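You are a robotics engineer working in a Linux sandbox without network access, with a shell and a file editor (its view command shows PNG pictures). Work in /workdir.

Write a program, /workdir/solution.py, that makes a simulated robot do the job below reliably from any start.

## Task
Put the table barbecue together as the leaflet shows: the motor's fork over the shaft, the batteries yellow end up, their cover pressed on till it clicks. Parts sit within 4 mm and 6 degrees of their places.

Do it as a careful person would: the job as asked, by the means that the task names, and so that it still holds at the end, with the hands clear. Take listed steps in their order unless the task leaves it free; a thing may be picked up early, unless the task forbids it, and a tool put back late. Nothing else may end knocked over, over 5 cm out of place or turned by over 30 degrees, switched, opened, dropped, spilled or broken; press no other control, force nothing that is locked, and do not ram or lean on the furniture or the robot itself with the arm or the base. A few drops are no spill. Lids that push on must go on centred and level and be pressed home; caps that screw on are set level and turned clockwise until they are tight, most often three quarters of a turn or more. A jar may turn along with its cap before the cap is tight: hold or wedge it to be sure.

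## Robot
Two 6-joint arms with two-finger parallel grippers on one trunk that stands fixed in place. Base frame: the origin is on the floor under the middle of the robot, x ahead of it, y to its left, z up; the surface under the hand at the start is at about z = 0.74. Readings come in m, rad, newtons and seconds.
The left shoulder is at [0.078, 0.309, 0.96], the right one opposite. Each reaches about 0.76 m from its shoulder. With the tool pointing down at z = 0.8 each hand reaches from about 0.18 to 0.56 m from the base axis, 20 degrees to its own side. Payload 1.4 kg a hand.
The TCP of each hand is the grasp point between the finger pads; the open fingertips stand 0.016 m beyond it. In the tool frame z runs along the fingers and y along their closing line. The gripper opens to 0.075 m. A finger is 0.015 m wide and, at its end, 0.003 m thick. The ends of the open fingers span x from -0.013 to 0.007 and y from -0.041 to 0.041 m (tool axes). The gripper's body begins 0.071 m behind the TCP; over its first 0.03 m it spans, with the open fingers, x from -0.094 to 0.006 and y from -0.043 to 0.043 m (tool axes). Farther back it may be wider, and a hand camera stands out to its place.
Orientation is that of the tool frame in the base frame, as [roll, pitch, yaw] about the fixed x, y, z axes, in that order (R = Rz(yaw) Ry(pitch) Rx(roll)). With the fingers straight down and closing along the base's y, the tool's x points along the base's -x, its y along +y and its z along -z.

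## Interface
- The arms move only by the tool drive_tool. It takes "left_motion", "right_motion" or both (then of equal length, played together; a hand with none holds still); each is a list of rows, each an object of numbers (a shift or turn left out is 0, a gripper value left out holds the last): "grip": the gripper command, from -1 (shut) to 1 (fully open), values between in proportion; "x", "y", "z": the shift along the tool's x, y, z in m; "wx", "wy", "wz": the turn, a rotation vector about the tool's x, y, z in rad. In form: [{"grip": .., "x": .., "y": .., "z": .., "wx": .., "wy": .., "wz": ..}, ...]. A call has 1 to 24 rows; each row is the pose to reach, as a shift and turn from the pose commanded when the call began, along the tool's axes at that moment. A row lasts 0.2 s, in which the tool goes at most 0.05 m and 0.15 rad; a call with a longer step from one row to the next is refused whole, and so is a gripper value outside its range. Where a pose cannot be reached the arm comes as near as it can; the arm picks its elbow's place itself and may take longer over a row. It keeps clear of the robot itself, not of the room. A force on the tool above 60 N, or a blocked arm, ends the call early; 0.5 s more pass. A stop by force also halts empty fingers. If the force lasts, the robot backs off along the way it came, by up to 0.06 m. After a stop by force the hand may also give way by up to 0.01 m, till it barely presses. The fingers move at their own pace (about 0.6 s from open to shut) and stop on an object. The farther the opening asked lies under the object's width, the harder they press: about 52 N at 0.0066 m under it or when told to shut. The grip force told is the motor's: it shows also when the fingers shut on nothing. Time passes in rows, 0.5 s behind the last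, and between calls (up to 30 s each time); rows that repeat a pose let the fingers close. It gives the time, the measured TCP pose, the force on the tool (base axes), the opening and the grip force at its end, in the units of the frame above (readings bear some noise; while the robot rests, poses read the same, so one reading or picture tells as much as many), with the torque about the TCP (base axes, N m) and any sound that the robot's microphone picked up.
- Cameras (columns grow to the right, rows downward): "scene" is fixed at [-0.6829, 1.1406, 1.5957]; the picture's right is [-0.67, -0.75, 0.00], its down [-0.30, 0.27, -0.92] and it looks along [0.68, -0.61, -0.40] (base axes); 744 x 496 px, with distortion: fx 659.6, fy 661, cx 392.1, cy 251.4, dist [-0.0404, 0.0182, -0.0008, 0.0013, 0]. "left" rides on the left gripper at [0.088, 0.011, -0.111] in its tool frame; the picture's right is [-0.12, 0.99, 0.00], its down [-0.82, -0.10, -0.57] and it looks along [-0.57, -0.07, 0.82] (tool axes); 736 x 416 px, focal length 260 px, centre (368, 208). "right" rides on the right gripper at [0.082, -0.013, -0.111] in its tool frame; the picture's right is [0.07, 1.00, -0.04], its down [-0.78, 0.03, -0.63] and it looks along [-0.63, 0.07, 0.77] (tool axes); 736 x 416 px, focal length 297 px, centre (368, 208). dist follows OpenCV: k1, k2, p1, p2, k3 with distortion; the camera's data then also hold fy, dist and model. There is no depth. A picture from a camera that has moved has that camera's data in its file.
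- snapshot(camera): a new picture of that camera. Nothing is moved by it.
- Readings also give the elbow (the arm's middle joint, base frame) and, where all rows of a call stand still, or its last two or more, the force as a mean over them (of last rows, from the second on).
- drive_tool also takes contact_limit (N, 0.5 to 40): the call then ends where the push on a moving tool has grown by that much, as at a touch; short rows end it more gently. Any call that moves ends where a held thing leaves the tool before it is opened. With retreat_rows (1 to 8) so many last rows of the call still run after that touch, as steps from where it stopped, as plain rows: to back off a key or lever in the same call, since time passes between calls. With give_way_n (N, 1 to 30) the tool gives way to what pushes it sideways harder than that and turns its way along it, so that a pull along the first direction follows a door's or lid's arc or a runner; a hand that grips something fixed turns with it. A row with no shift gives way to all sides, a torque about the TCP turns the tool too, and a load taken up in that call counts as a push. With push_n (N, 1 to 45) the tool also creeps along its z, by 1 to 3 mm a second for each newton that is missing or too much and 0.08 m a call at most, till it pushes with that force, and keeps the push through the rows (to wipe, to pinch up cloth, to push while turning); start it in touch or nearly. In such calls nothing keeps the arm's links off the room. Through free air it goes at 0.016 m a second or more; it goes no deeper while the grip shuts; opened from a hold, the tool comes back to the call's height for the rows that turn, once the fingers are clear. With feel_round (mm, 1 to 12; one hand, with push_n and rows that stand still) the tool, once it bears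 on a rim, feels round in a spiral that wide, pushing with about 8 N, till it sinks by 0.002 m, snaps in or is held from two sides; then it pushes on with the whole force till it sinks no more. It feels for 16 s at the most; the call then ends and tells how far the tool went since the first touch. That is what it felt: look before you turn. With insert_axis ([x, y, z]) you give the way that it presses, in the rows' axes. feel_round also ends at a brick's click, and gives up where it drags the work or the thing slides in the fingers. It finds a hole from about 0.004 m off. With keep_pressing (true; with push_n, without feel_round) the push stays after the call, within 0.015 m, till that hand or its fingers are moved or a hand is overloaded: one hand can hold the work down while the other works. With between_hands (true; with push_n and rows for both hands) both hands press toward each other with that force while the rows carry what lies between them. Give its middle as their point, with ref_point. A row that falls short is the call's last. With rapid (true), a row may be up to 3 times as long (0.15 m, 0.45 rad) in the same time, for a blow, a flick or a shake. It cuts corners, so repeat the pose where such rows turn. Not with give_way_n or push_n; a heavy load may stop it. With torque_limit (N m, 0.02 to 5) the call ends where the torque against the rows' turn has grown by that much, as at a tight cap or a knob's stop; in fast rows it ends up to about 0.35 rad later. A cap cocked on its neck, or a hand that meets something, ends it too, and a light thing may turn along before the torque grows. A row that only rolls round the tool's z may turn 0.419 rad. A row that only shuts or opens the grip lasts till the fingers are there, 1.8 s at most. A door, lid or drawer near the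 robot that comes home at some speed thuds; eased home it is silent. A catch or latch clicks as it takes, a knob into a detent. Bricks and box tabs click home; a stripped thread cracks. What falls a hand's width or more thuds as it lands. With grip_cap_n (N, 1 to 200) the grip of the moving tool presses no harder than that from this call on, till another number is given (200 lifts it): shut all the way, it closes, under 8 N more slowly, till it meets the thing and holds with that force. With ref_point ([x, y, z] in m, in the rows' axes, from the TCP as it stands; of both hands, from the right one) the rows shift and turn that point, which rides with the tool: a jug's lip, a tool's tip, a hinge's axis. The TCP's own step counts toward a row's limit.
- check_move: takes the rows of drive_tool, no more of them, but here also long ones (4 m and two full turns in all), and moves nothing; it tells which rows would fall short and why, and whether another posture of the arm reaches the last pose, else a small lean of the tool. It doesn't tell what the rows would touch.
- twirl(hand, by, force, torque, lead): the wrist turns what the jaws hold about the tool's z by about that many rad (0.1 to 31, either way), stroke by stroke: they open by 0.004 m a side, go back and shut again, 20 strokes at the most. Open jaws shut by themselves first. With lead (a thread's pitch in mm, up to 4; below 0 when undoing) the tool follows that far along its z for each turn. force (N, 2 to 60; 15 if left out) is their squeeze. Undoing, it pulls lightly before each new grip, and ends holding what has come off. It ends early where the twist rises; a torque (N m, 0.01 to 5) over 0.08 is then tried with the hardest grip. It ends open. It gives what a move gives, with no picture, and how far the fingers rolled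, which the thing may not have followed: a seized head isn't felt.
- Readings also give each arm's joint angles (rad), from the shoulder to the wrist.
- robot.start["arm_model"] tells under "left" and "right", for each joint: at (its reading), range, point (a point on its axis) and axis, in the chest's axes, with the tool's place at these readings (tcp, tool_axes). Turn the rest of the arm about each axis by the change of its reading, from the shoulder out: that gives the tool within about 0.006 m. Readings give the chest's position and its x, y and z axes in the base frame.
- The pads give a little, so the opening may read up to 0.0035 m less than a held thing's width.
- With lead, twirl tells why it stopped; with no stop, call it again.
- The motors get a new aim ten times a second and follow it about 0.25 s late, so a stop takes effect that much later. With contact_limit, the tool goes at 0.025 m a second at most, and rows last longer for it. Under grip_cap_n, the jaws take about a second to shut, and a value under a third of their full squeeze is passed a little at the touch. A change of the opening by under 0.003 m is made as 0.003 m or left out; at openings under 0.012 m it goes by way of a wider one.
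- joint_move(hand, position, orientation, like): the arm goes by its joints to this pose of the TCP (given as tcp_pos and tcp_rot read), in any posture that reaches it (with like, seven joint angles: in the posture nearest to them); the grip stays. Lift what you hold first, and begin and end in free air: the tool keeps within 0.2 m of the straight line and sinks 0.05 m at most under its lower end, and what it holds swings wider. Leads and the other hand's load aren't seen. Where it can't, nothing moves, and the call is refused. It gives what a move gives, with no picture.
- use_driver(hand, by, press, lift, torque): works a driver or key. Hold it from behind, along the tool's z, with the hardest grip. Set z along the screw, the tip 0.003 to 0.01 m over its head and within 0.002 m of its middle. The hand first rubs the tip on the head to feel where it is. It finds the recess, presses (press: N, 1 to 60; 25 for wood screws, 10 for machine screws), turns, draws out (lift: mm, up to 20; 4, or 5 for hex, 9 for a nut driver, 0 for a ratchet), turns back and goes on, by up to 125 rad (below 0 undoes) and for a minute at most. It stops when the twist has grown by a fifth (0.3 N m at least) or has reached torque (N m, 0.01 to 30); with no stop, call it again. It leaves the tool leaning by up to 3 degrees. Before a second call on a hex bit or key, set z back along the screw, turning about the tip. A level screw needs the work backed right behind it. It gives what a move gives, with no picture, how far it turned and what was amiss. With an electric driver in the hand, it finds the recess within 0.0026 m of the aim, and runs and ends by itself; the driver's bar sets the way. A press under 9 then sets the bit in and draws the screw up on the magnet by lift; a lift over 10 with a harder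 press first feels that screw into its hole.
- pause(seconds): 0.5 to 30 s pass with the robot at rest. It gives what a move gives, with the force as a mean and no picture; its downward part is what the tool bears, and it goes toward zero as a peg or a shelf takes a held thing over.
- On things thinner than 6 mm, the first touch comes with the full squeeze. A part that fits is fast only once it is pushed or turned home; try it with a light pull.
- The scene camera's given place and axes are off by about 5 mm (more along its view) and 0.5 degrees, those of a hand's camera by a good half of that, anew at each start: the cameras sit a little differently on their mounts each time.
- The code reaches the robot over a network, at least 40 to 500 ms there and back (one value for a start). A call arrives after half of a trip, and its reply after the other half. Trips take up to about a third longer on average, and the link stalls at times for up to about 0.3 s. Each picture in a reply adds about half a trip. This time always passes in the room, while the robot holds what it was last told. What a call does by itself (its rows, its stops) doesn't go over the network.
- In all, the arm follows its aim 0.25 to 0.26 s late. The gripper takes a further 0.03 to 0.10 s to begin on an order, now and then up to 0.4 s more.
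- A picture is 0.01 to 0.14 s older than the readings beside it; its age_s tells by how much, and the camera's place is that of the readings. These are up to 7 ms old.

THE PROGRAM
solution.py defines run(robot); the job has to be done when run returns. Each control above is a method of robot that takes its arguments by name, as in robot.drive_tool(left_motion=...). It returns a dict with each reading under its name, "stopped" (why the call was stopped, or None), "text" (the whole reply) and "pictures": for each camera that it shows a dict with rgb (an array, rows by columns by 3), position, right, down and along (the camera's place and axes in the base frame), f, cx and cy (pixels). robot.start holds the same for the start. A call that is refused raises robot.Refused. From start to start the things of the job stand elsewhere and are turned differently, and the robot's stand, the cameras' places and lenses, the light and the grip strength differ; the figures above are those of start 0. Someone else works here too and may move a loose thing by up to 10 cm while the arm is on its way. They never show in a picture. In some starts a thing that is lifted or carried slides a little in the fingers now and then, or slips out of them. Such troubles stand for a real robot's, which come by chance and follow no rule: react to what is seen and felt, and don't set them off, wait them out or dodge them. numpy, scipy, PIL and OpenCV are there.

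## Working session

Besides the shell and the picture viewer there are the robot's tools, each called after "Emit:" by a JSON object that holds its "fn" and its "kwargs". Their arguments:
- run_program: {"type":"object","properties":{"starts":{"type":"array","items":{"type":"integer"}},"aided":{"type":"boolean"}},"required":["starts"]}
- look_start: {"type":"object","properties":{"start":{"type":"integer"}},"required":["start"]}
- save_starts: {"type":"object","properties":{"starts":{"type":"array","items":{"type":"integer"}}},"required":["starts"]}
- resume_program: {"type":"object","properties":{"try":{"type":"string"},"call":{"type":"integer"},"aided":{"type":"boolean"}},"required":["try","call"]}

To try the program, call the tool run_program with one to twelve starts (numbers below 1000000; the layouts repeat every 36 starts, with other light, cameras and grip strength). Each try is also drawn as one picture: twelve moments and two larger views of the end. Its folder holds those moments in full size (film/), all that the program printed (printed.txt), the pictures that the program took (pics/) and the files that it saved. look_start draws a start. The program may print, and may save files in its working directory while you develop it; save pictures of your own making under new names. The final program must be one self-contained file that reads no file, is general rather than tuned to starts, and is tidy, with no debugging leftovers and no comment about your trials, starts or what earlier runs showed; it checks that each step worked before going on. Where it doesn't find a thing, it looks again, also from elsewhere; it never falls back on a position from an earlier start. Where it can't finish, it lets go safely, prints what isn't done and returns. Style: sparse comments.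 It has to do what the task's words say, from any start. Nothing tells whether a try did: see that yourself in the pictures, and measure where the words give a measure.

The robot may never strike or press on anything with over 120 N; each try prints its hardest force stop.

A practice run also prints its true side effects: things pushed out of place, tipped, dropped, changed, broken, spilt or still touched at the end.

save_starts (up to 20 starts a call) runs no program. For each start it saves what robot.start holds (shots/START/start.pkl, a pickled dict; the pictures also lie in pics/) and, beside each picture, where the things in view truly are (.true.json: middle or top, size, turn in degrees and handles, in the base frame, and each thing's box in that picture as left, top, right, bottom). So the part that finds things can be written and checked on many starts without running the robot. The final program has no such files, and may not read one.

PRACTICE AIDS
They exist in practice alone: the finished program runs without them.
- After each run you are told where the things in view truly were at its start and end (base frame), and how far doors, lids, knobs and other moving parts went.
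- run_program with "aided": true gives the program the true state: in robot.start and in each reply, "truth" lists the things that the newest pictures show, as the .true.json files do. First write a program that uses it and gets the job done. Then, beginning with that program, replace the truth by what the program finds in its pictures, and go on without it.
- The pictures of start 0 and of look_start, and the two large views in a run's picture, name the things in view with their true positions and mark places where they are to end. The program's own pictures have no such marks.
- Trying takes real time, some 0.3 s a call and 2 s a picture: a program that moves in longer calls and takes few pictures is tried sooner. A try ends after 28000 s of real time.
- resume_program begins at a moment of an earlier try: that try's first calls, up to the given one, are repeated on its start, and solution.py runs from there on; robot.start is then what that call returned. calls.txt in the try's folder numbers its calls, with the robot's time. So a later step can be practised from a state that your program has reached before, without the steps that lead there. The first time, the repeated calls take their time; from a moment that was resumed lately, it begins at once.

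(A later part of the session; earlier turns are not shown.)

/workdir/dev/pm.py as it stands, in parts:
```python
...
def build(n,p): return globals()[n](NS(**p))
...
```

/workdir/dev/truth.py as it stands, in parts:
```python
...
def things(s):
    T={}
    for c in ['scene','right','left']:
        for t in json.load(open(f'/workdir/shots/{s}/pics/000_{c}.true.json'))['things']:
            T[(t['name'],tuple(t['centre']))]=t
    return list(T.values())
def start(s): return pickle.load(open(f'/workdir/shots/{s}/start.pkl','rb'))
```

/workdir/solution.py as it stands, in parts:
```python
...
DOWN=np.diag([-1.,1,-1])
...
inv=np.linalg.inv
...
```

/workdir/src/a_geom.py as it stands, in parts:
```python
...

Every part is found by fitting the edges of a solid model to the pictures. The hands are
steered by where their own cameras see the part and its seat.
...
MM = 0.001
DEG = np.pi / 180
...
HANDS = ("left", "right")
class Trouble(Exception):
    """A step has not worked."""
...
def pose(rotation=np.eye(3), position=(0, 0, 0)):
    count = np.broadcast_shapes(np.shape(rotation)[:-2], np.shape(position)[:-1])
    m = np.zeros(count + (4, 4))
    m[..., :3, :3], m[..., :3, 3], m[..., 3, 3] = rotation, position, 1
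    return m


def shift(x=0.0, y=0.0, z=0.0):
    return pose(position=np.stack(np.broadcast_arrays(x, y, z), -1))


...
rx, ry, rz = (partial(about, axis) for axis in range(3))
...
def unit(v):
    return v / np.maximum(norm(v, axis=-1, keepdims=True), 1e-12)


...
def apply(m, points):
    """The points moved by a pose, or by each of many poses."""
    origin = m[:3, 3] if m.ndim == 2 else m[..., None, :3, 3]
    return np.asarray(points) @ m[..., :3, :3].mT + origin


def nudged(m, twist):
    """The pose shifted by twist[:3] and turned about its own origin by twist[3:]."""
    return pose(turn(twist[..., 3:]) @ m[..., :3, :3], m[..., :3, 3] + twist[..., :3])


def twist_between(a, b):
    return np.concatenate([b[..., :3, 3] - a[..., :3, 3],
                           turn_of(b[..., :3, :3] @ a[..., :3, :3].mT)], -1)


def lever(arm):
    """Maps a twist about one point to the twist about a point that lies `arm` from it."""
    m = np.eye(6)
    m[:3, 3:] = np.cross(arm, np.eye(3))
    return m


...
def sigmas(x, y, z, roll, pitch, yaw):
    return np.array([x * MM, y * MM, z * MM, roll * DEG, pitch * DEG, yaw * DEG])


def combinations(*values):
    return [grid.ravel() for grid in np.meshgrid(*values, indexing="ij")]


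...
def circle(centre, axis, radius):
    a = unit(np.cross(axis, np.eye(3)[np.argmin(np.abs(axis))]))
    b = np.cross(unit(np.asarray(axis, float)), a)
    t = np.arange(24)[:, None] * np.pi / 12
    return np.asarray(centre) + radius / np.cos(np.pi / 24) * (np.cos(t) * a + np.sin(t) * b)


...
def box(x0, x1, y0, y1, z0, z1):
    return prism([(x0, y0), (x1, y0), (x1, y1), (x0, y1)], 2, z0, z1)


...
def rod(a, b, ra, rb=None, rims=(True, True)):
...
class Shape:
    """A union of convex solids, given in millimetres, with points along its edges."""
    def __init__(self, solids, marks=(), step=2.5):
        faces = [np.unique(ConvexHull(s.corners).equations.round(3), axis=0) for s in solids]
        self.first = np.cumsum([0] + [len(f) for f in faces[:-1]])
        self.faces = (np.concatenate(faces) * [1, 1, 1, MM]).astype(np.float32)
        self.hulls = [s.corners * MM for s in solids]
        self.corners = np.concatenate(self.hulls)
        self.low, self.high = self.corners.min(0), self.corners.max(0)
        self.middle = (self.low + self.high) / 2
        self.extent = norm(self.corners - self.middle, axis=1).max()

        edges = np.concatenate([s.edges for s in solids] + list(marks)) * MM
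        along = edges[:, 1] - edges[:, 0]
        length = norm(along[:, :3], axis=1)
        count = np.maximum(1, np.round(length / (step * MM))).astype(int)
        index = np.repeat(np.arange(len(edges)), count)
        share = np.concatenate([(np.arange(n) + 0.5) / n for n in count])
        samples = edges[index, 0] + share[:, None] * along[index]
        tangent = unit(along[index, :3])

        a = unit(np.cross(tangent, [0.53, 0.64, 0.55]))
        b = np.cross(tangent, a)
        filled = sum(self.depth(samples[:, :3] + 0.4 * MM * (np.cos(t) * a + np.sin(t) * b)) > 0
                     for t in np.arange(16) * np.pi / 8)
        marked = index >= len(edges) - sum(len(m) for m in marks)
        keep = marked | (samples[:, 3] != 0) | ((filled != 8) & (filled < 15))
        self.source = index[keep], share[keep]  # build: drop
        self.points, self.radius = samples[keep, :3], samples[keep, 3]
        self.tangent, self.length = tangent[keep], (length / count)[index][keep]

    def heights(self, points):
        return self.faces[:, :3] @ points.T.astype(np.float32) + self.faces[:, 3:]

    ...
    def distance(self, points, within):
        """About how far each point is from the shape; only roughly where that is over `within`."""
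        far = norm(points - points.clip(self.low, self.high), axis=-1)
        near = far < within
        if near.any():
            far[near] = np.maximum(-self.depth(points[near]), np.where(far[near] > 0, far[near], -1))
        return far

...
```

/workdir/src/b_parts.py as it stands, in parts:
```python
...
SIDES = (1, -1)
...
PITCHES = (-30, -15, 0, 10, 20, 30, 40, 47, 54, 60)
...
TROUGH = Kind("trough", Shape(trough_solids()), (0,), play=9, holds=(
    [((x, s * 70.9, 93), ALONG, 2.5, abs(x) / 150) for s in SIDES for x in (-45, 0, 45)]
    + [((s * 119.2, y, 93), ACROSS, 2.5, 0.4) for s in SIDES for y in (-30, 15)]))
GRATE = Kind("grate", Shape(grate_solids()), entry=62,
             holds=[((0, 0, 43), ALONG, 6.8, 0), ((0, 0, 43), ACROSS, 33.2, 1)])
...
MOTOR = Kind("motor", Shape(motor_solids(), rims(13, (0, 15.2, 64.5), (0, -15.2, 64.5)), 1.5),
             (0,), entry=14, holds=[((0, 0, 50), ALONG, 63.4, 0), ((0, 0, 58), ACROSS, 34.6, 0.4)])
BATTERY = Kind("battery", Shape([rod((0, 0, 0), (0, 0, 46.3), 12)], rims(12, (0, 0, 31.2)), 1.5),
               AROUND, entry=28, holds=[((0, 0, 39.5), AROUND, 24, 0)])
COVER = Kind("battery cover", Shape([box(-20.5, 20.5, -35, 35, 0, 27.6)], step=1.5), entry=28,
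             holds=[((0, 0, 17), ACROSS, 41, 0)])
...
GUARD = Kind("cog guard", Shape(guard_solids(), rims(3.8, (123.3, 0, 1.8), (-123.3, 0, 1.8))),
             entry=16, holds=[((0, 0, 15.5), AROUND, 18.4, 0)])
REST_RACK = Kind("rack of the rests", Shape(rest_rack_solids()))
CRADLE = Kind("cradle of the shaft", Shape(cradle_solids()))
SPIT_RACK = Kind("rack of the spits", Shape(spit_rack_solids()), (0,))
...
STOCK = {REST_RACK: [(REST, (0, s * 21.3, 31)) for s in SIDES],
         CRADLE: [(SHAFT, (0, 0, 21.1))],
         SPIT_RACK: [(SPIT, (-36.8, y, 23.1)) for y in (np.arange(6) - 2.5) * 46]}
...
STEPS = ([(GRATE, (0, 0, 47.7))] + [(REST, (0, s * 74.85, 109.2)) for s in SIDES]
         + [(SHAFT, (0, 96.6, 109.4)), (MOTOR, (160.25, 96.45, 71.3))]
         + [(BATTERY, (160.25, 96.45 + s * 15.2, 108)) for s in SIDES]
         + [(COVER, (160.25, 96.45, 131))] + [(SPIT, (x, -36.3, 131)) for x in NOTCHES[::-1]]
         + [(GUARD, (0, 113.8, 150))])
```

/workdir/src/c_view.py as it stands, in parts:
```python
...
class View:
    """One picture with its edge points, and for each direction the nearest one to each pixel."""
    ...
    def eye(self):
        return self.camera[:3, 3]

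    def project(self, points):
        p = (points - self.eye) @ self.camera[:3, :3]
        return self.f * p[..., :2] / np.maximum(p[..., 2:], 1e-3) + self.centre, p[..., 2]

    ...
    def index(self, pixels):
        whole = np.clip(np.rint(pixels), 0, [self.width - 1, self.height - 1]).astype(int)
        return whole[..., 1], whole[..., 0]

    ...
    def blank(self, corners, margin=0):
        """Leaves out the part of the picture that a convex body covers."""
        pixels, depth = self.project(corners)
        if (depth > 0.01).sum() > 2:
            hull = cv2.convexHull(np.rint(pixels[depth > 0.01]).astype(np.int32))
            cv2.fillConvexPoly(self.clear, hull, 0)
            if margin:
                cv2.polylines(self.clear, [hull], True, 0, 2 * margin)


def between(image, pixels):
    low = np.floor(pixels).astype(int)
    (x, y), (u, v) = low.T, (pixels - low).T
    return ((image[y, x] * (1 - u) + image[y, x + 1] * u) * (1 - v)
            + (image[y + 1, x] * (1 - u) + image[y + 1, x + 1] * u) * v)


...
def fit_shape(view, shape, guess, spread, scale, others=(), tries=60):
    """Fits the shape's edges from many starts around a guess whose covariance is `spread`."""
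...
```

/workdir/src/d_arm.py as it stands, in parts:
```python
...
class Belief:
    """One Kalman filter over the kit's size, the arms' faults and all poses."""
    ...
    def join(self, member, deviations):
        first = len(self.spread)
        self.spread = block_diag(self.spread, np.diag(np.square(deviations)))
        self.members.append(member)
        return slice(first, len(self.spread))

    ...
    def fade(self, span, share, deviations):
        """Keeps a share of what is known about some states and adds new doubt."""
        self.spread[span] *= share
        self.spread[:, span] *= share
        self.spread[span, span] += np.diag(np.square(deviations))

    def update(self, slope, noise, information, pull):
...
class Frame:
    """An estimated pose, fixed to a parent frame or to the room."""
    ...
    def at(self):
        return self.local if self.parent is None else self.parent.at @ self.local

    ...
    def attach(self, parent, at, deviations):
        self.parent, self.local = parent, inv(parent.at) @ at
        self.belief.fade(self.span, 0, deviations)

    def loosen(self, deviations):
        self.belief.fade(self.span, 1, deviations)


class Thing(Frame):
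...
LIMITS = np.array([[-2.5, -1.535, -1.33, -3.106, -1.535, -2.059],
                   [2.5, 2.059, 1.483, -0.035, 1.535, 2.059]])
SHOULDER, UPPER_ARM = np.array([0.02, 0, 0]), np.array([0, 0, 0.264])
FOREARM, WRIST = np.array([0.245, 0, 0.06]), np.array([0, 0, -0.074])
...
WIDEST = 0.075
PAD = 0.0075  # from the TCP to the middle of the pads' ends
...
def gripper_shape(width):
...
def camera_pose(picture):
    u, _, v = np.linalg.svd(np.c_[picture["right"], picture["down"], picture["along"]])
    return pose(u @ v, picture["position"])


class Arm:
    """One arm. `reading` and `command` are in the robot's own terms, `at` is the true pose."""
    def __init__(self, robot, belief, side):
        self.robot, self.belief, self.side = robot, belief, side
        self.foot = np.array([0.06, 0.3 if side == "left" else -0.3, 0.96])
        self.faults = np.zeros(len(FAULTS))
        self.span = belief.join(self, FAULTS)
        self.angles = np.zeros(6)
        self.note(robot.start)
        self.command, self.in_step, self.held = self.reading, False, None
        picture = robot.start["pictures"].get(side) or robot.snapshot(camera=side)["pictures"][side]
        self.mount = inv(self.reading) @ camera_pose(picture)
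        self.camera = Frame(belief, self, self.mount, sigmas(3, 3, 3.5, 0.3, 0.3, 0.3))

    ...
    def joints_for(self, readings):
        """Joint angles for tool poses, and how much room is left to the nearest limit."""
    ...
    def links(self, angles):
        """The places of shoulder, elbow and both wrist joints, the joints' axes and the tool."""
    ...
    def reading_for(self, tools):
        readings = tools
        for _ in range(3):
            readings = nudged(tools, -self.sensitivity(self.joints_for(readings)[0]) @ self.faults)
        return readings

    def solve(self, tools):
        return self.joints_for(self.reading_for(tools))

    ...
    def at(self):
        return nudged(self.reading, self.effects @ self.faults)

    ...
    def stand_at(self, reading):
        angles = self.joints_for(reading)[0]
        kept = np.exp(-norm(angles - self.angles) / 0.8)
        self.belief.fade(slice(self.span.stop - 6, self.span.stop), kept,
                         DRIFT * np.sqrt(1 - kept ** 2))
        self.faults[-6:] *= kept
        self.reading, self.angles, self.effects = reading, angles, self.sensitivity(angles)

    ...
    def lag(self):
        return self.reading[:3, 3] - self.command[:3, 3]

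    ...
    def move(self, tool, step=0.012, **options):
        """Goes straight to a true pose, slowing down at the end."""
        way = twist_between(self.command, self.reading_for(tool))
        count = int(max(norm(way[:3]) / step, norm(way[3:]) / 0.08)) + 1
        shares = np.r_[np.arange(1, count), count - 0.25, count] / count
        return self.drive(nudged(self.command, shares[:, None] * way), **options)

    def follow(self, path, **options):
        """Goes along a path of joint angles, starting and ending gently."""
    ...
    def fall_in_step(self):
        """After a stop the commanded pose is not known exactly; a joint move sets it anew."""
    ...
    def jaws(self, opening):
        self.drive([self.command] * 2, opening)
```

```bash
cd /workdir && cat > src/e_room.py <<'E'
from d_arm import *  # build: drop


# ---------------------------------------------------------------- seeing and moving in the room

TRUNK = Shape([box(-150, 148, -430, 430, 830, 897), box(-90, 50, -60, 60, 0, 1700)]
              + [rod((60, s * 300, 897), (60, s * 300, 1000), 52) for s in SIDES], step=100)
STANDING = sigmas(1, 1, 0.3, 0.15, 0.15, 1)
GOOD_FIT = 0.38


class Room:
    """The things on the table as the cameras see them, and the arms among them."""

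    def __init__(self, robot):
        self.robot, self.belief, self.things = robot, Belief(), []
        self.table = Frame(self.belief, None, shift(z=0.74), sigmas(0, 0, 8, 0, 0, 0))
        self.arms = [Arm(robot, self.belief, side) for side in HANDS]
        self.scene = None

    @property
    def scale(self):
        return self.belief.scale

    @property
    def level(self):
        return self.table.at[2, 3]

    def other(self, arm):
        return self.arms[arm is self.arms[0]]

    def all(self, kind):
        return [thing for thing in self.things if thing.kind is kind]

    def add(self, kind, at, deviations):
        self.things.append(Thing(kind, self.table, inv(self.table.at) @ at, deviations))
        return self.things[-1]

    # seeing

    def look(self, arm=None):
        """A new picture from a hand, or from the scene camera, without the robot in it."""
        name = arm.side if arm else "scene"
        picture = self.robot.snapshot(camera=name)["pictures"][name]
        if arm:
            arm.stand_at(camera_pose(picture) @ inv(arm.mount))
        elif self.scene is None:
            self.scene = Frame(self.belief, None, camera_pose(picture), sigmas(8, 8, 8, .5, .5, .5))
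        frame = arm.camera if arm else self.scene
        view = View(picture, frame.at)
        view.frame, view.reading = frame, arm and arm.reading
        if arm:
            gripper = gripper_shape(arm.width)
            if arm.finger_views < 4 and not arm.held:
                self.find_fingers(arm, view, gripper)
            for hull in gripper.hulls:
                view.blank(apply(arm.at, hull), 16 if hull[:, 2].max() < -0.05 else 3)
        for hull in TRUNK.hulls:
            view.blank(hull)
        for seen in [self.other(arm)] if arm else self.arms:
            centres, radii, _ = seen.balls(seen.angles, seen.width)
            upper = np.linspace(*seen.links(seen.angles)[0][:2], 7)
            view.blank_balls(np.r_[centres, upper], np.r_[radii, [0.04] * 7] + 0.012)
        return view

    def find_fingers(self, arm, view, gripper):
        """The fingers' outline tells how the camera truly sits on the hand."""
        slope = arm.slope() - lever(arm.at[:3, 3] - view.eye) @ arm.camera.slope()
        noise = np.diag(sigmas(0.3, 0.3, 0.3, 0.3, 0.3, 0.3) ** 2)
        fit = fit_shape(view, gripper, arm.at, slope @ self.belief.spread @ slope.T + noise, 1)
        if fit.score > GOOD_FIT:
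            self.accept(view, arm, fit, slope, noise)
            arm.finger_views += 1

    def expect(self, view, thing):
        """How the thing's pose in the picture follows from the states, and the picture's noise."""
        if view.reading is not None:
            view.frame.parent.stand_at(view.reading)
        view.camera = view.frame.at
        sight = thing.at[:3, 3] - view.eye
        slope = thing.slope() - lever(sight) @ view.frame.slope()
        slope[:3, 0] -= sight
        blur = 0.1 * MM + 0.25 * norm(sight) / view.f
        return slope, np.diag([blur] * 3 + [blur / thing.kind.shape.extent] * 3) ** 2

    def accept(self, view, frame, fit, slope, noise):
        surprise = twist_between(frame.at, fit.at)
        noise = noise + np.diag(np.repeat(0.08 * norm(surprise.reshape(2, 3), axis=1), 3)) ** 2
        self.belief.update(slope, noise, fit.information, fit.information @ surprise + fit.pull)
        view.camera = view.frame.at

    def fit(self, view, thing, tries=30):
        slope, noise = self.expect(view, thing)
        others = [other.body for other in self.things if other is not thing]
        return fit_shape(view, thing.kind.shape, thing.at,
                         slope @ self.belief.spread @ slope.T + noise, self.scale, others, tries)

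    def observe(self, view, thing, tries=30):
        """Corrects the belief by the thing's edges, if the picture shows them near their place."""
        fit = self.fit(view, thing, tries)
        if fit.score < GOOD_FIT or fit.length < 40:
            return False
        self.accept(view, thing, fit, *self.expect(view, thing))
        return True

    # moving

    def clearance(self, arm, angles, width, load=None, ignore=(), bodies=None):
        """For each posture, the least gap between the arm with its load and everything else."""
        centres, radii, tool = arm.balls(angles, width)
        own = np.arange(len(radii) - 7)
        if load is not None:
            own = np.r_[own, len(radii) + np.arange(len(load))]
            centres = np.concatenate([centres, apply(tool, load)], -2)
            radii = np.r_[radii, np.zeros(len(load))]
        if bodies is None:
            bodies = [t.body for t in self.things if t is not arm.held and t not in ignore]
        gaps = centres[..., 2] - self.level
        for shape, placement in bodies + [(TRUNK, np.eye(4))]:
            gaps = np.minimum(gaps, shape.distance(apply(inv(placement), centres), radii + 0.025))
        least = (gaps - radii).min(-1)

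        shoulder, elbow = np.split(arm.links(angles)[0][..., :2, :], 2, -2)
        offsets, along = centres[..., own, :] - shoulder, unit(elbow - shoulder)
        nearest = (offsets * along).sum(-1, keepdims=True).clip(0, 0.264) * along
        return np.minimum(least, (norm(offsets - nearest, axis=-1) - radii[own] - 0.04).min(-1))

    def load_of(self, arm):
        return arm.held and apply(arm.held.local, arm.held.kind.shape.probes * self.scale)

    def gap_between_arms(self, arm, angles):
        def balls(one, at):
            centres, radii, tool = one.balls(at, one.width)
            big = (radii > 0.008) | (np.arange(len(radii)) % 6 == 0)
            load = np.zeros((0, 3)) if one.held is None else self.load_of(one)[::4]
            return (np.concatenate([centres[..., big, :], apply(tool, load)], -2),
                    np.r_[radii[big], np.full(len(load), 0.01)])

        other = self.other(arm)
        (a, ra), (b, rb) = balls(arm, angles), balls(other, other.angles)
        return (norm(a[..., None, :] - b, axis=-1) - ra[:, None] - rb).min((-1, -2))

    def route(self, arm, goal, width):
        """The lowest path of joint angles, up, over and down, that keeps clear of everything."""
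        ends = np.array([arm.command, arm.reading_for(goal)])
        best = -1, None
        for rise, out in [(None, 0)] + [(r, o) for o in (0, 0.08) for r in np.arange(0, 0.3, 0.04)]:
            path = arm.joints_for(ends)[0][:, None]
            if rise is not None:
                climb = (ends[:, 2, 3].max() + rise - ends[:, 2, 3])[:, None] * np.linspace(0, 1, 9)
                legs = shift(z=climb[:, 1:]) @ ends[:, None]
                legs[:, -1, :2, 3] += out * unit(ends[:, :2, 3] - arm.foot[:2])
                path = np.concatenate([path, arm.joints_for(legs)[0].clip(*INNER_LIMITS)], 1)
            count = int(np.abs(path[0, -1] - path[1, -1]).max() / 0.04) + 2
            path = np.r_[path[0], np.linspace(path[0, -1], path[1, -1], count), path[1, ::-1]]
            gaps = np.minimum(self.clearance(arm, path, width, self.load_of(arm)),
                              self.gap_between_arms(arm, path) - 0.02)
            gone = np.r_[0, np.cumsum(norm(np.diff(path, axis=0), axis=1))]
            wanted = np.minimum(np.minimum(gaps[0] + 0.02 * gone, 0.022),
                                gaps[-1] + 0.02 * (gone[-1] - gone)) - 0.002
            if (gaps - wanted).min() > best[0]:
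                best = (gaps - wanted).min(), path
            if best[0] >= 0:
                break
        return best[1] if best[0] > -0.012 else None

    def travel(self, arm, goal, opening=None):
        width = max(arm.width, opening or 0)
        path = self.route(arm, goal, width)
        if path is None:
            raise Trouble(f"the {arm.side} arm finds no free way")
        if not arm.follow(path, opening=opening):
            raise Trouble(f"the {arm.side} arm was stopped on its way")
        if not arm.in_step or norm(arm.lag) > 0.004:
            arm.fall_in_step()

    def park(self, arm):
        angles = np.array([np.sign(arm.foot[1]) * 0.7, 0.1, -0.1, -0.2, 0, 0])
        if np.abs(arm.angles - angles).max() > 0.25:
            self.travel(arm, arm.links(angles)[2])

    def visit(self, arm, target, heading, elevation, distance):
        """Brings a hand's camera to look at a point, as nearly as it can from the given side."""
        radial = np.arctan2(*(target - arm.foot)[1::-1])
        yaw, pitch, far = combinations(radial + np.arange(-2.1, 2.2, 0.3), np.arange(-0.3, 1.3, 0.2),
                                       (1, 1.25, 1.5, 2, 2.6, 3.4))
        axes = rz(yaw) @ ry(-pitch) @ DOWN
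        sight = arm.mount[:3, :3] @ [0, np.sin(0.3), np.cos(0.3)]
        tools = pose(axes, target - axes @ arm.mount[:3, 3] - distance * far[:, None] * (axes @ sight))
        cost = norm(axes @ sight - rz(heading) @ ry(elevation)[:, 0], axis=1) + 0.6 * far
        angles, spare = arm.solve(tools)
        order = [k for k in np.argsort(cost) if spare[k] > 0.06][:60]
        free = (self.clearance(arm, angles[order], WIDEST, self.load_of(arm)) > 0.024) \
            & (self.gap_between_arms(arm, angles[order]) > 0.045)
        if not free.any():
            raise Trouble(f"the {arm.side} camera has no place to look from")
        self.travel(arm, tools[order][free][0], None if arm.held else WIDEST)
        return self.look(arm)
E
python - <<'E'
s=open('/workdir/src/d_arm.py').read()
s=s.replace('''SHOULDER, UPPER_ARM =''','''INNER_LIMITS = LIMITS + [[0.08, 0.08, 0.35, 0.08, 0.08, 0.03], [-0.08] * 5 + [-0.03]]
SHOULDER, UPPER_ARM =''').replace("self.command, self.in_step, self.held = self.reading, False, None","self.command, self.in_step, self.held, self.finger_views = self.reading, False, None, 0")
open('/workdir/src/d_arm.py','w').write(s)
s=open('/workdir/src/a_geom.py').read()
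s=s.replace('''(length / count)[index][keep]
''','''(length / count)[index][keep]
        probes = np.r_[self.corners, self.points]
        self.probes = probes[np.unique(np.floor(probes / 0.012), axis=0, return_index=True)[1]]
''')
open('/workdir/src/a_geom.py','w').write(s)
s=open('/workdir/src/c_view.py').read()
a=s.index('        pixels, depth = self.project(corners)'); b=s.index('def between(')
s=s[:a]+'''        depth = self.project(corners)[1] - 0.015
        i, j = np.nonzero((depth > 0)[:, None] & (depth <= 0))
        cuts = corners[i] + (corners[j] - corners[i]) * (depth[i] / (depth[i] - depth[j]))[:, None]
        pixels = self.project(np.r_[corners[depth > 0], cuts])[0]
        if len(pixels):
            hull = cv2.convexHull(np.rint(pixels).astype(np.int32))
            cv2.fillConvexPoly(self.clear, hull, 0)
            if margin:
                cv2.polylines(self.clear, [hull], True, 0, 2 * margin)

    def blank_balls(self, centres, radii):
        for pixel, depth, radius in zip(*self.project(centres), radii):
            if depth > radius:
                cv2.circle(self.clear, np.rint(pixel).astype(int), int(self.f * radius / depth), 0, -1)


'''+s[b:]
open('/workdir/src/c_view.py','w').write(s)
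E
cat > src/i_job.py <<'E'
from e_room import *  # build: drop


# ---------------------------------------------------------------- the job

class Job(Room):
    def grips(self, kind):
        holds = kind.holds
        return pose(holds.axes, holds.points * self.scale - PAD * holds.axes[..., 2])

    def opening(self, kind, hold):
        return min(WIDEST, kind.holds.widths[hold] * self.scale + 2 * kind.play)

    def seat(self, step):
        kind, place = STEPS[step]
        if kind in (BATTERY, COVER):
            return self.all(MOTOR)[0].at @ shift(*np.subtract(place, dict(STEPS)[MOTOR]) * MM * self.scale)
        return self.all(TROUGH)[0].at @ shift(*np.multiply(place, MM * self.scale))

    def choose(self, thing, seat):
        kind, grips = thing.kind, self.grips(thing.kind)
        options = []
        for arm in self.arms:
            def strain(tools):
                spare = arm.solve(tools)[1]
                return np.where(spare > 0.02, (0.25 - spare).clip(0) * 8, np.inf)
            pick, place = thing.at @ grips, seat @ kind.turns[:, None] @ grips
            cost = (kind.holds.costs + np.maximum(strain(pick), strain(shift(z=kind.lift + 0.015) @ pick))
                    + np.maximum(strain(place), strain(shift(z=kind.entry + 0.022) @ place)))
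            options += [(cost[t, g], arm, t, g) for t, g in zip(*np.nonzero(np.isfinite(cost)))]
        for cost, arm, t, g in sorted(options, key=lambda o: o[0])[:300]:
            a = self.clearance(arm, arm.solve(thing.at @ grips[g])[0], self.opening(kind, g), ignore=[thing])
            b = self.clearance(arm, arm.solve(seat @ kind.turns[t] @ grips[g])[0], kind.holds.widths[g] * self.scale, ignore=[thing])
            if a > 0.002 and b > 0:
                print('  choose', kind.name, arm.side, round(cost, 2), t, g, kind.holds.points[g], PITCHES[g % 10], round(a, 4), round(b, 4))
                return arm, g, kind.turns[t]
        raise Trouble("no grip")

    def take(self, arm, thing, hold):
        kind, grip = thing.kind, self.grips(thing.kind)[hold]
        opening = self.opening(kind, hold)
        self.park(self.other(arm))
        self.travel(arm, thing.at @ grip @ shift(z=-0.06), max(opening, 0.055))
        thing.loosen(sigmas(1, 1, 0, 0, 0, 0.5))
        if not self.observe(self.look(arm), thing):
            raise Trouble("not there")
        arm.move(thing.at @ grip @ shift(z=-0.03), opening=opening)
        self.observe(self.look(arm), thing)
        arm.move(thing.at @ grip)
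        arm.jaws(0)
        print('  width', arm.width, 'lag', arm.lag * 1000)
        slip = twist_between(inv(grip), inv(arm.at) @ thing.at)
        print('  slip', slip / sigmas(1, 1, 1, 1, 1, 1))
        offset = inv(arm.at) @ thing.at @ grip
        offset = nudged(np.eye(4), twist_between(np.eye(4), offset) * [1, 0, 1, 0, 1, 0])
        thing.attach(arm, arm.at @ offset @ inv(grip), sigmas(1.2, 0.6, 1.2, 0.8, 1.2, 0.8))
        arm.held = thing
        self.observe(self.look(arm), thing)
        arm.move(shift(z=kind.lift + 0.012) @ arm.at, 0.008)
        thing.loosen(sigmas(0.5, 0.1, 0.5, 0.2, 1, 0.2))
        self.observe(self.look(arm), thing)

    def put(self, arm, thing, step, turn):
        kind = thing.kind
        base = self.all(MOTOR if kind in (BATTERY, COVER) else TROUGH)[0]
        entry = kind.entry * self.scale

        def tool(height, aside=(0, 0)):
            return self.seat(step) @ shift(*aside, height) @ turn @ inv(thing.local)

        def off():
            return (twist_between(np.eye(4), inv(self.seat(step)) @ thing.at @ inv(turn)) / sigmas(1, 1, 1, 1, 1, 1)).round(1)

        self.travel(arm, tool(entry + 0.02))
        base.loosen(sigmas(1, 1, 0, 0, 0, 0.5))
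        for height in (0.005, 0.003):
            view = self.look(arm)
            self.observe(view, base)
            thing.loosen(sigmas(0.5, 0.1, 0.5, 0.2, 1, 0.2))
            self.observe(view, thing)
            print('  off', off())
            arm.move(tool(entry + height), 0.006)
        for aside in np.array([(0, 0), (0, 0), (1, 0), (-1, 0), (0, 1), (0, -1), (1, 1), (-1, -1), (1, -1), (-1, 1)]) * 1.2 * MM:
            arm.move(tool(entry + 0.002, aside), 0.004)
            print('  over', aside * 1000, off())
            for height in np.r_[np.arange(entry - 0.007, 0, -0.008), -0.002]:
                arm.move(tool(height, aside), 0.004)
                print('  down', round(height * 1000), off(), (arm.lag * 1000).round(1), arm.force)
                if arm.lag[2] > 0.0035:
                    break
            if off()[2] < 4 or kind in (BATTERY, COVER):
                break
            view = self.look(arm)
            self.observe(view, base)
            print('  stuck', off())
        arm.jaws(arm.width + 0.008)
        arm.held = None
        thing.attach(base, thing.at, sigmas(1.5, 1.5, 4, 1.5, 1.5, 1.5))
        arm.move(arm.at @ shift(z=-0.045))
        arm.jaws(WIDEST)
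        view = self.look(arm)
        base.loosen(sigmas(1, 1, 0, 0, 0, 0.5))
        self.observe(view, base)
        self.observe(view, thing)
        print('  end', off())
E
cat > dev/build.py <<'E'
# build.py [dev files...]: concatenates src/ (and the dev hooks named) into solution.py
import sys,glob,re
out=''
for f in sorted(glob.glob('/workdir/src/*.py')):
    out+=''.join(l for l in open(f) if '# build: drop' not in l and (len(sys.argv)>1 or '# dev' not in l))
for f in sys.argv[1:]:
    out+='\n\n'+(f+'\n' if '=' in f else open(f'/workdir/dev/{f}.py').read())
open('/workdir/solution.py','w').write(re.sub(r'\n{4,}','\n\n\n',out))
compile(out,'solution.py','exec'); print(len(out.splitlines()),'lines')
E
cat > dev/hook.py <<'E'
# ---- dev hooks: logging
import pickle, time, traceback, builtins
np.set_printoptions(precision=2,suppress=True,linewidth=200)
LOG=[]; FITS=[]; OUT=[]; T0=time.time()
def print(*a,**k): OUT.append(' '.join(str(x) for x in a))
def say(*a): print(*a); builtins.print(*a)
class Tap:
    def __init__(s,r): s.r=r; s.start=r.start; s.Refused=r.Refused; LOG.append(('start',{},s.slim(r.start))); s.clock=0
    def slim(s,r):
        r=dict(r); r['pictures']={c:{**p,'rgb':cv2.imencode('.png',p['rgb'])[1]} for c,p in r.get('pictures',{}).items()}; return r
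    def __getattr__(s,n):
        def f(**k):
            try: r=getattr(s.r,n)(**k)
            except s.r.Refused as e: print('   REFUSED',n,e); LOG.append((n,k,{'refused':str(e)})); raise
            LOG.append((n,k,s.slim(r))); s.clock=r.get('clock',s.clock)
            odd={a:b for a,b in r.items() if not a.startswith(('left_','right_','chest','left joints','right joints')) and a not in('text','pictures','clock','truth','taken','stopped')}
            if odd or r['stopped']: print('   !!',len(LOG)-1,n,str(odd or r['stopped'])[:260])
            return r
        return f
_fit=Room.fit
def fit(s,view,thing,*a,**k):
    t=time.time(); F=_fit(s,view,thing,*a,**k); d=twist_between(thing.at,F.at)/sigmas(1,1,1,1,1,1)
    sl,no=s.expect(view,thing)
    FITS.append(dict(pic=view.id,kind=thing.kind.name,camera=view.camera,guess=thing.at,at=F.at,scale=s.scale,score=F.score,length=F.length,spread=sl@s.belief.spread@sl.T+no,others=[(o.kind.name,o.at) for o in s.things if o is not thing]))
    print(f'     fit {len(FITS)-1} pic {view.id} {thing.kind.name} {F.score:.2f}/{F.length:.0f} d',d.round(1),f'scale {s.scale:.4f}')
    return F
Room.fit=fit
MASKS={}
_look=Room.look
def look(s,arm=None):
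    v=_look(s,arm); v.id=len(LOG)-1; MASKS[v.id]=np.packbits(v.clear); return v
Room.look=look
def finish():
    open('out.txt','w').write('\n'.join(OUT)); pickle.dump(dict(log=LOG,fits=FITS,masks=MASKS),open('log.pkl','wb'))
def truths():
    T={}
    for _,_,r in LOG:
        t=r.get('truth') or []
        if isinstance(t,dict): t=t['things']
        N={}
        for a in t: N.setdefault(a['name'].split()[-1],{})[tuple(a['centre'])]=a
        for n,v in N.items():
            if len(v)>=len(T.get(n,[])): T[n]=list(v.values())
    return T
def from_truth(job,T,wide=sigmas(3,3,.3,.15,.15,2)):
    s=T['trough'][0]['size'][0]/.312; z=T['trough'][0]['foot_top_z'][0]+.002
    job.belief.scale=s; job.table.local[2,3]=z
    P=lambda t,dy=0:pose(rz((t['yaw']+dy)*DEG),(*t['centre'][:2],z))
    job.add(TROUGH,P(T['trough'][0])@shift(-.025*s,-.0225*s),wide)
    for n,k in dict(grate=GRATE,battery=BATTERY,cover=COVER,guard=GUARD).items():
        for t in T.get(n,[]): job.add(k,P(t),wide)
    job.add(MOTOR,P(T['motor'][0])@shift(.0055*s),wide)
    for n,k,dy in (('rest',REST_RACK,0),('shaft',CRADLE,0),('spit',SPIT_RACK,90)):
        M=P(T[n][0],dy); M[:2,3]=np.mean([t['centre'][:2] for t in T[n]],0); M=M@shift(-STOCK[k][0][1][0]*MM*s)
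        job.add(k,M,wide)
        for kk,p in STOCK[k]: job.add(kk,M@shift(*np.multiply(p,MM*s)),sigmas(3,3,.7,2 if n=='rest' else .4,.4,1.5))
E
cat > dev/r1.py <<'E'
def run(robot):
    tap=Tap(robot)
    try:
        job=Job(tap)
        V=[]
        for arm,sw in zip(job.arms,((-0.6,0.1),(0.6,-0.2))):
            for a in sw:
                job.travel(arm,arm.links(np.array([a,0.15,-0.2,-0.15,0,0]))[2]); V.append(job.look(arm))
        V.append(job.look())
        from_truth(job,truths()); job.belief.fade(job.belief.span,0,[0.004])
        for v in V:
            for k in (TROUGH,SPIT_RACK,GRATE,MOTOR,REST_RACK,CRADLE,GUARD,COVER,BATTERY):
                for t in job.all(k): job.observe(v,t,300 if k is TROUGH else 40)
        done=[]
        for step,(kind,place) in enumerate(STEPS):
            thing=[t for t in job.all(kind) if t not in done][0]
            say('step',step,kind.name,len(LOG),round(time.time()-T0))
            if step==0:
                job.park(job.arms[0]); tr=job.all(TROUGH)[0]
                job.observe(job.visit(job.arms[1],tr.at[:3,3]+[0,0,.1],1,1,.25),tr)
            arm,g,turn_=job.choose(thing,job.seat(step))
            job.take(arm,thing,g)
            if step in (1,7):
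                o=job.other(arm)
                job.travel(arm,pose(rz(0.5 if step==1 else 1.5)@ry(-0.2 if step==1 else -1.3)@DOWN,(0.33,-0.1,1.0)))
                for d in (0.2,0.15):
                    job.visit(o,thing.at[:3,3]+([-.04,-.02,0] if d<.2 and step==1 else 0),-1.1,0.2,d)
                job.park(o)
            job.put(arm,thing,step,turn_); done.append(thing)
    except Exception: say(traceback.format_exc()[-700:])
    finish()
E
python dev/build.py hook r1 && python - <<'E'
import sys,time; sys.path.insert(0,'/workdir'); sys.path.insert(0,'/workdir/dev')
t=time.time()
import solution as S; from solution import *; import truth
from builtins import print
print(time.time()-t)
class R: Refused=Exception
for s in (14,20,22,10,17,28,15,8):
    R.start=truth.start(s); job=Job(R)
    T={}
    for t in truth.things(s): T.setdefault(t['name'].split()[-1],[]).append(t)
    from_truth(job,T); res=[]
    t=time.time()
    for step,(kind,place) in enumerate(STEPS):
        try:
            th=job.all(kind)[0]; job.choose(th,job.all(TROUGH)[0].at@shift(*np.multiply(place,MM*job.scale))); res.append(OUT[-1].split(kind.name)[1].split()[1])
        except Exception as e: res.append('-')
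    print(s,res,time.time()-t)
a=job.arms[1]; print(a.angles,R.start['right_joint angles'],a.links(a.angles)[2]-a.reading)
E
```

```text
1281 lines
0.5591912269592285
14 ['0.35', '2.69', '0.06', '2.61', '-', '0.56', '0.56', '-', '1.8', '1.8', '1.8', '0.88', '0.56', '0.25', '1.0'] 0.6707849502563477
20 ['0.0', '0.0', '0.0', '0.0', '0.0', '-', '-', '0.56', '0.0', '0.0', '0.03', '0.52', '1.41', '2.29', '1.0'] 0.7915170192718506
22 ['0.06', '0.62', '0.0', '1.0', '0.92', '0.96', '0.96', '2.84', '0.99', '0.56', '0.56', '0.25', '0.06', '0.06', '0.56'] 0.6355841159820557
10 ['1.0', '1.82', '0.33', '2.82', '0.56', '0.56', '0.25', '0.56', '0.72', '0.56', '0.25', '0.25', '0.2', '0.14', '2.71'] 0.6358497142791748
17 ['0.06', '0.96', '0.0', '1.0', '0.46', '0.25', '0.06', '-', '1.72', '0.56', '0.56', '0.25', '0.06', '0.06', '0.56'] 0.6286015510559082
28 ['1.77', '-', '0.25', '-', '2.6', '1.38', '1.0', '-', '4.05', '3.4', '2.94', '2.62', '2.41', '2.39', '-'] 0.754610538482666
15 ['0.56', '-', '0.06', '-', '-', '1.38', '1.38', '-', '2.56', '2.18', '1.8', '1.59', '1.36', '0.75', '1.38'] 0.6597816944122314
8 ['1.82', '-', '1.0', '-', '-', '1.78', '1.54', '1.38', '2.84', '2.84', '2.27', '1.39', '0.64', '0.56', '-'] 0.6606078147888184
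[ 0.41  0.05  0.04 -0.09  0.   -0.4 ] [0.405, 0.052, 0.0, 1.607, 1.478, 1.566, 0.405] [[ 0.  0.  0.  0.]
 [ 0. -0.  0.  0.]
 [-0.  0.  0.  0.]
 [ 0.  0.  0.  0.]]
```

Emit:
{"fn": "run_program", "kwargs": {"starts": [10,22], "aided": true}}

```text
start 10: the program ran to its end; ended at 147 s after 100 calls; force stops 0; side effects: none; picture: runs/011_start10/film.png
truly, at the start (base frame, m): barbecue trough middle [0.497, 0.003, 0.821], turned -104.0 degrees; charcoal grate middle [0.289, 0.079, 0.766], turned -91.0 degrees; notched spit rest middle [0.41, -0.252, 0.775], turned -5.0 degrees; notched spit rest middle [0.414, -0.209, 0.775], turned -5.0 degrees; brass worm shaft middle [0.362, -0.323, 0.76], turned 171.0 degrees; red spit motor middle [0.262, -0.109, 0.771], turned -111.0 degrees; blue battery middle [0.513, -0.457, 0.762], turned 3.0 degrees; blue battery middle [0.202, -0.246, 0.762], turned -164.0 degrees; cogged spit middle [0.369, 0.543, 0.762], turned -85.0 degrees; cogged spit middle [0.372, 0.496, 0.762], turned -85.0 degrees; cogged spit middle [0.376, 0.45, 0.762], turned -85.0 degrees; cogged spit middle [0.38, 0.402, 0.762], turned -85.0 degrees; cogged spit middle [0.384, 0.355, 0.762], turned -85.0 degrees; cogged spit middle [0.388, 0.308, 0.762], turned -85.0 degrees; red cog guard middle [0.414, -0.392, 0.75], turned -3.0 degrees; battery cover middle [0.589, -0.293, 0.752], turned -43.0 degrees
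truly, at the end (base frame, m): barbecue trough middle [0.497, 0.003, 0.821], turned -104.0 degrees; charcoal grate middle [0.48, 0.033, 0.815], turned 76.0 degrees; notched spit rest middle [0.406, 0.051, 0.856], turned 76.0 degrees; notched spit rest middle [0.554, 0.014, 0.856], turned 76.0 degrees; brass worm shaft middle [0.362, -0.323, 0.76], turned 171.0 degrees; red spit motor middle [0.262, -0.109, 0.771], turned -111.0 degrees; blue battery middle [0.513, -0.457, 0.762], turned 3.0 degrees; blue battery middle [0.202, -0.246, 0.762], turned -164.0 degrees; cogged spit middle [0.369, 0.543, 0.762], turned -85.0 degrees; cogged spit middle [0.372, 0.496, 0.762], turned -85.0 degrees; cogged spit middle [0.376, 0.45, 0.762], turned -85.0 degrees; cogged spit middle [0.38, 0.402, 0.762], turned -85.0 degrees; cogged spit middle [0.384, 0.355, 0.762], turned -85.0 degrees; cogged spit middle [0.388, 0.308, 0.762], turned -85.0 degrees; red cog guard middle [0.414, -0.392, 0.75], turned -3.0 degrees; battery cover middle [0.589, -0.293, 0.752], turned -43.0 degrees
step 0 grate 12 18
step 1 spit rest 46 79
step 2 spit rest 77 160
step 3 worm shaft 101 214
Traceback (most recent call last):
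  File "solution.py", line 1271, in run
    arm,g,turn_=job.choose(thing,job.seat(step))
                ~~~~~~~~~~^^^^^^^^^^^^^^^^^^^^^^
  File "solution.py", line 1122, in choose
    raise Trouble("no grip")
<run_path>.Trouble: no grip

start 22: the program ran to its end; ended at 238 s after 188 calls; force stops 0; side effects: none; picture: runs/011_start22/film.png
truly, at the start (base frame, m): barbecue trough middle [0.441, -0.084, 0.825], turned -84.0 degrees; charcoal grate middle [0.244, -0.064, 0.772], turned -86.0 degrees; notched spit rest middle [0.346, -0.383, 0.78], turned -5.0 degrees; notched spit rest middle [0.35, -0.339, 0.78], turned -5.0 degrees; brass worm shaft middle [0.385, -0.463, 0.766], turned -9.0 degrees; red spit motor middle [0.198, -0.242, 0.777], turned -16.0 degrees; blue battery middle [0.582, -0.566, 0.768], turned -71.0 degrees; blue battery middle [0.586, -0.051, 0.768], turned 5.0 degrees; cogged spit middle [0.376, 0.356, 0.768], turned -96.0 degrees; cogged spit middle [0.371, 0.31, 0.768], turned -96.0 degrees; cogged spit middle [0.366, 0.266, 0.768], turned -96.0 degrees; cogged spit middle [0.362, 0.221, 0.768], turned -96.0 degrees; cogged spit middle [0.357, 0.176, 0.768], turned -96.0 degrees; cogged spit middle [0.352, 0.131, 0.768], turned -96.0 degrees; red cog guard middle [0.355, -0.598, 0.757], turned 30.0 degrees; battery cover middle [0.722, -0.419, 0.759], turned -114.0 degrees
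truly, at the end (base frame, m): barbecue trough middle [0.43, -0.084, 0.825], turned -87.0 degrees; charcoal grate middle [0.41, -0.06, 0.819], turned -86.0 degrees; notched spit rest middle [0.334, -0.065, 0.858], turned 93.0 degrees; notched spit rest middle [0.479, -0.056, 0.858], turned -87.0 degrees; brass worm shaft middle [0.5, -0.056, 0.853], turned 93.0 degrees; red spit motor middle [0.518, -0.208, 0.856], turned -88.0 degrees; blue battery middle [0.576, -0.229, 0.757], turned -76.0 degrees; blue battery middle [0.586, -0.051, 0.768], turned 5.0 degrees; cogged spit middle [0.376, 0.356, 0.768], turned -96.0 degrees; cogged spit middle [0.371, 0.31, 0.768], turned -96.0 degrees; cogged spit middle [0.366, 0.266, 0.768], turned -96.0 degrees; cogged spit middle [0.362, 0.221, 0.768], turned -96.0 degrees; cogged spit middle [0.357, 0.176, 0.768], turned -96.0 degrees; cogged spit middle [0.352, 0.131, 0.768], turned -96.0 degrees; red cog guard middle [0.355, -0.598, 0.757], turned 30.0 degrees; battery cover middle [0.722, -0.419, 0.759], turned -114.0 degrees
step 0 grate 12 18
step 1 spit rest 42 65
step 2 spit rest 72 138
step 3 worm shaft 96 186
step 4 motor 119 234
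step 5 battery 169 337
step 6 battery 189 368
Traceback (most recent call last):
  File "solution.py", line 1271, in run
    arm,g,turn_=job.choose(thing,job.seat(step))
                ~~~~~~~~~~^^^^^^^^^^^^^^^^^^^^^^
  File "solution.py", line 1122, in choose
    raise Trouble("no grip")
<run_path>.Trouble: no grip
```

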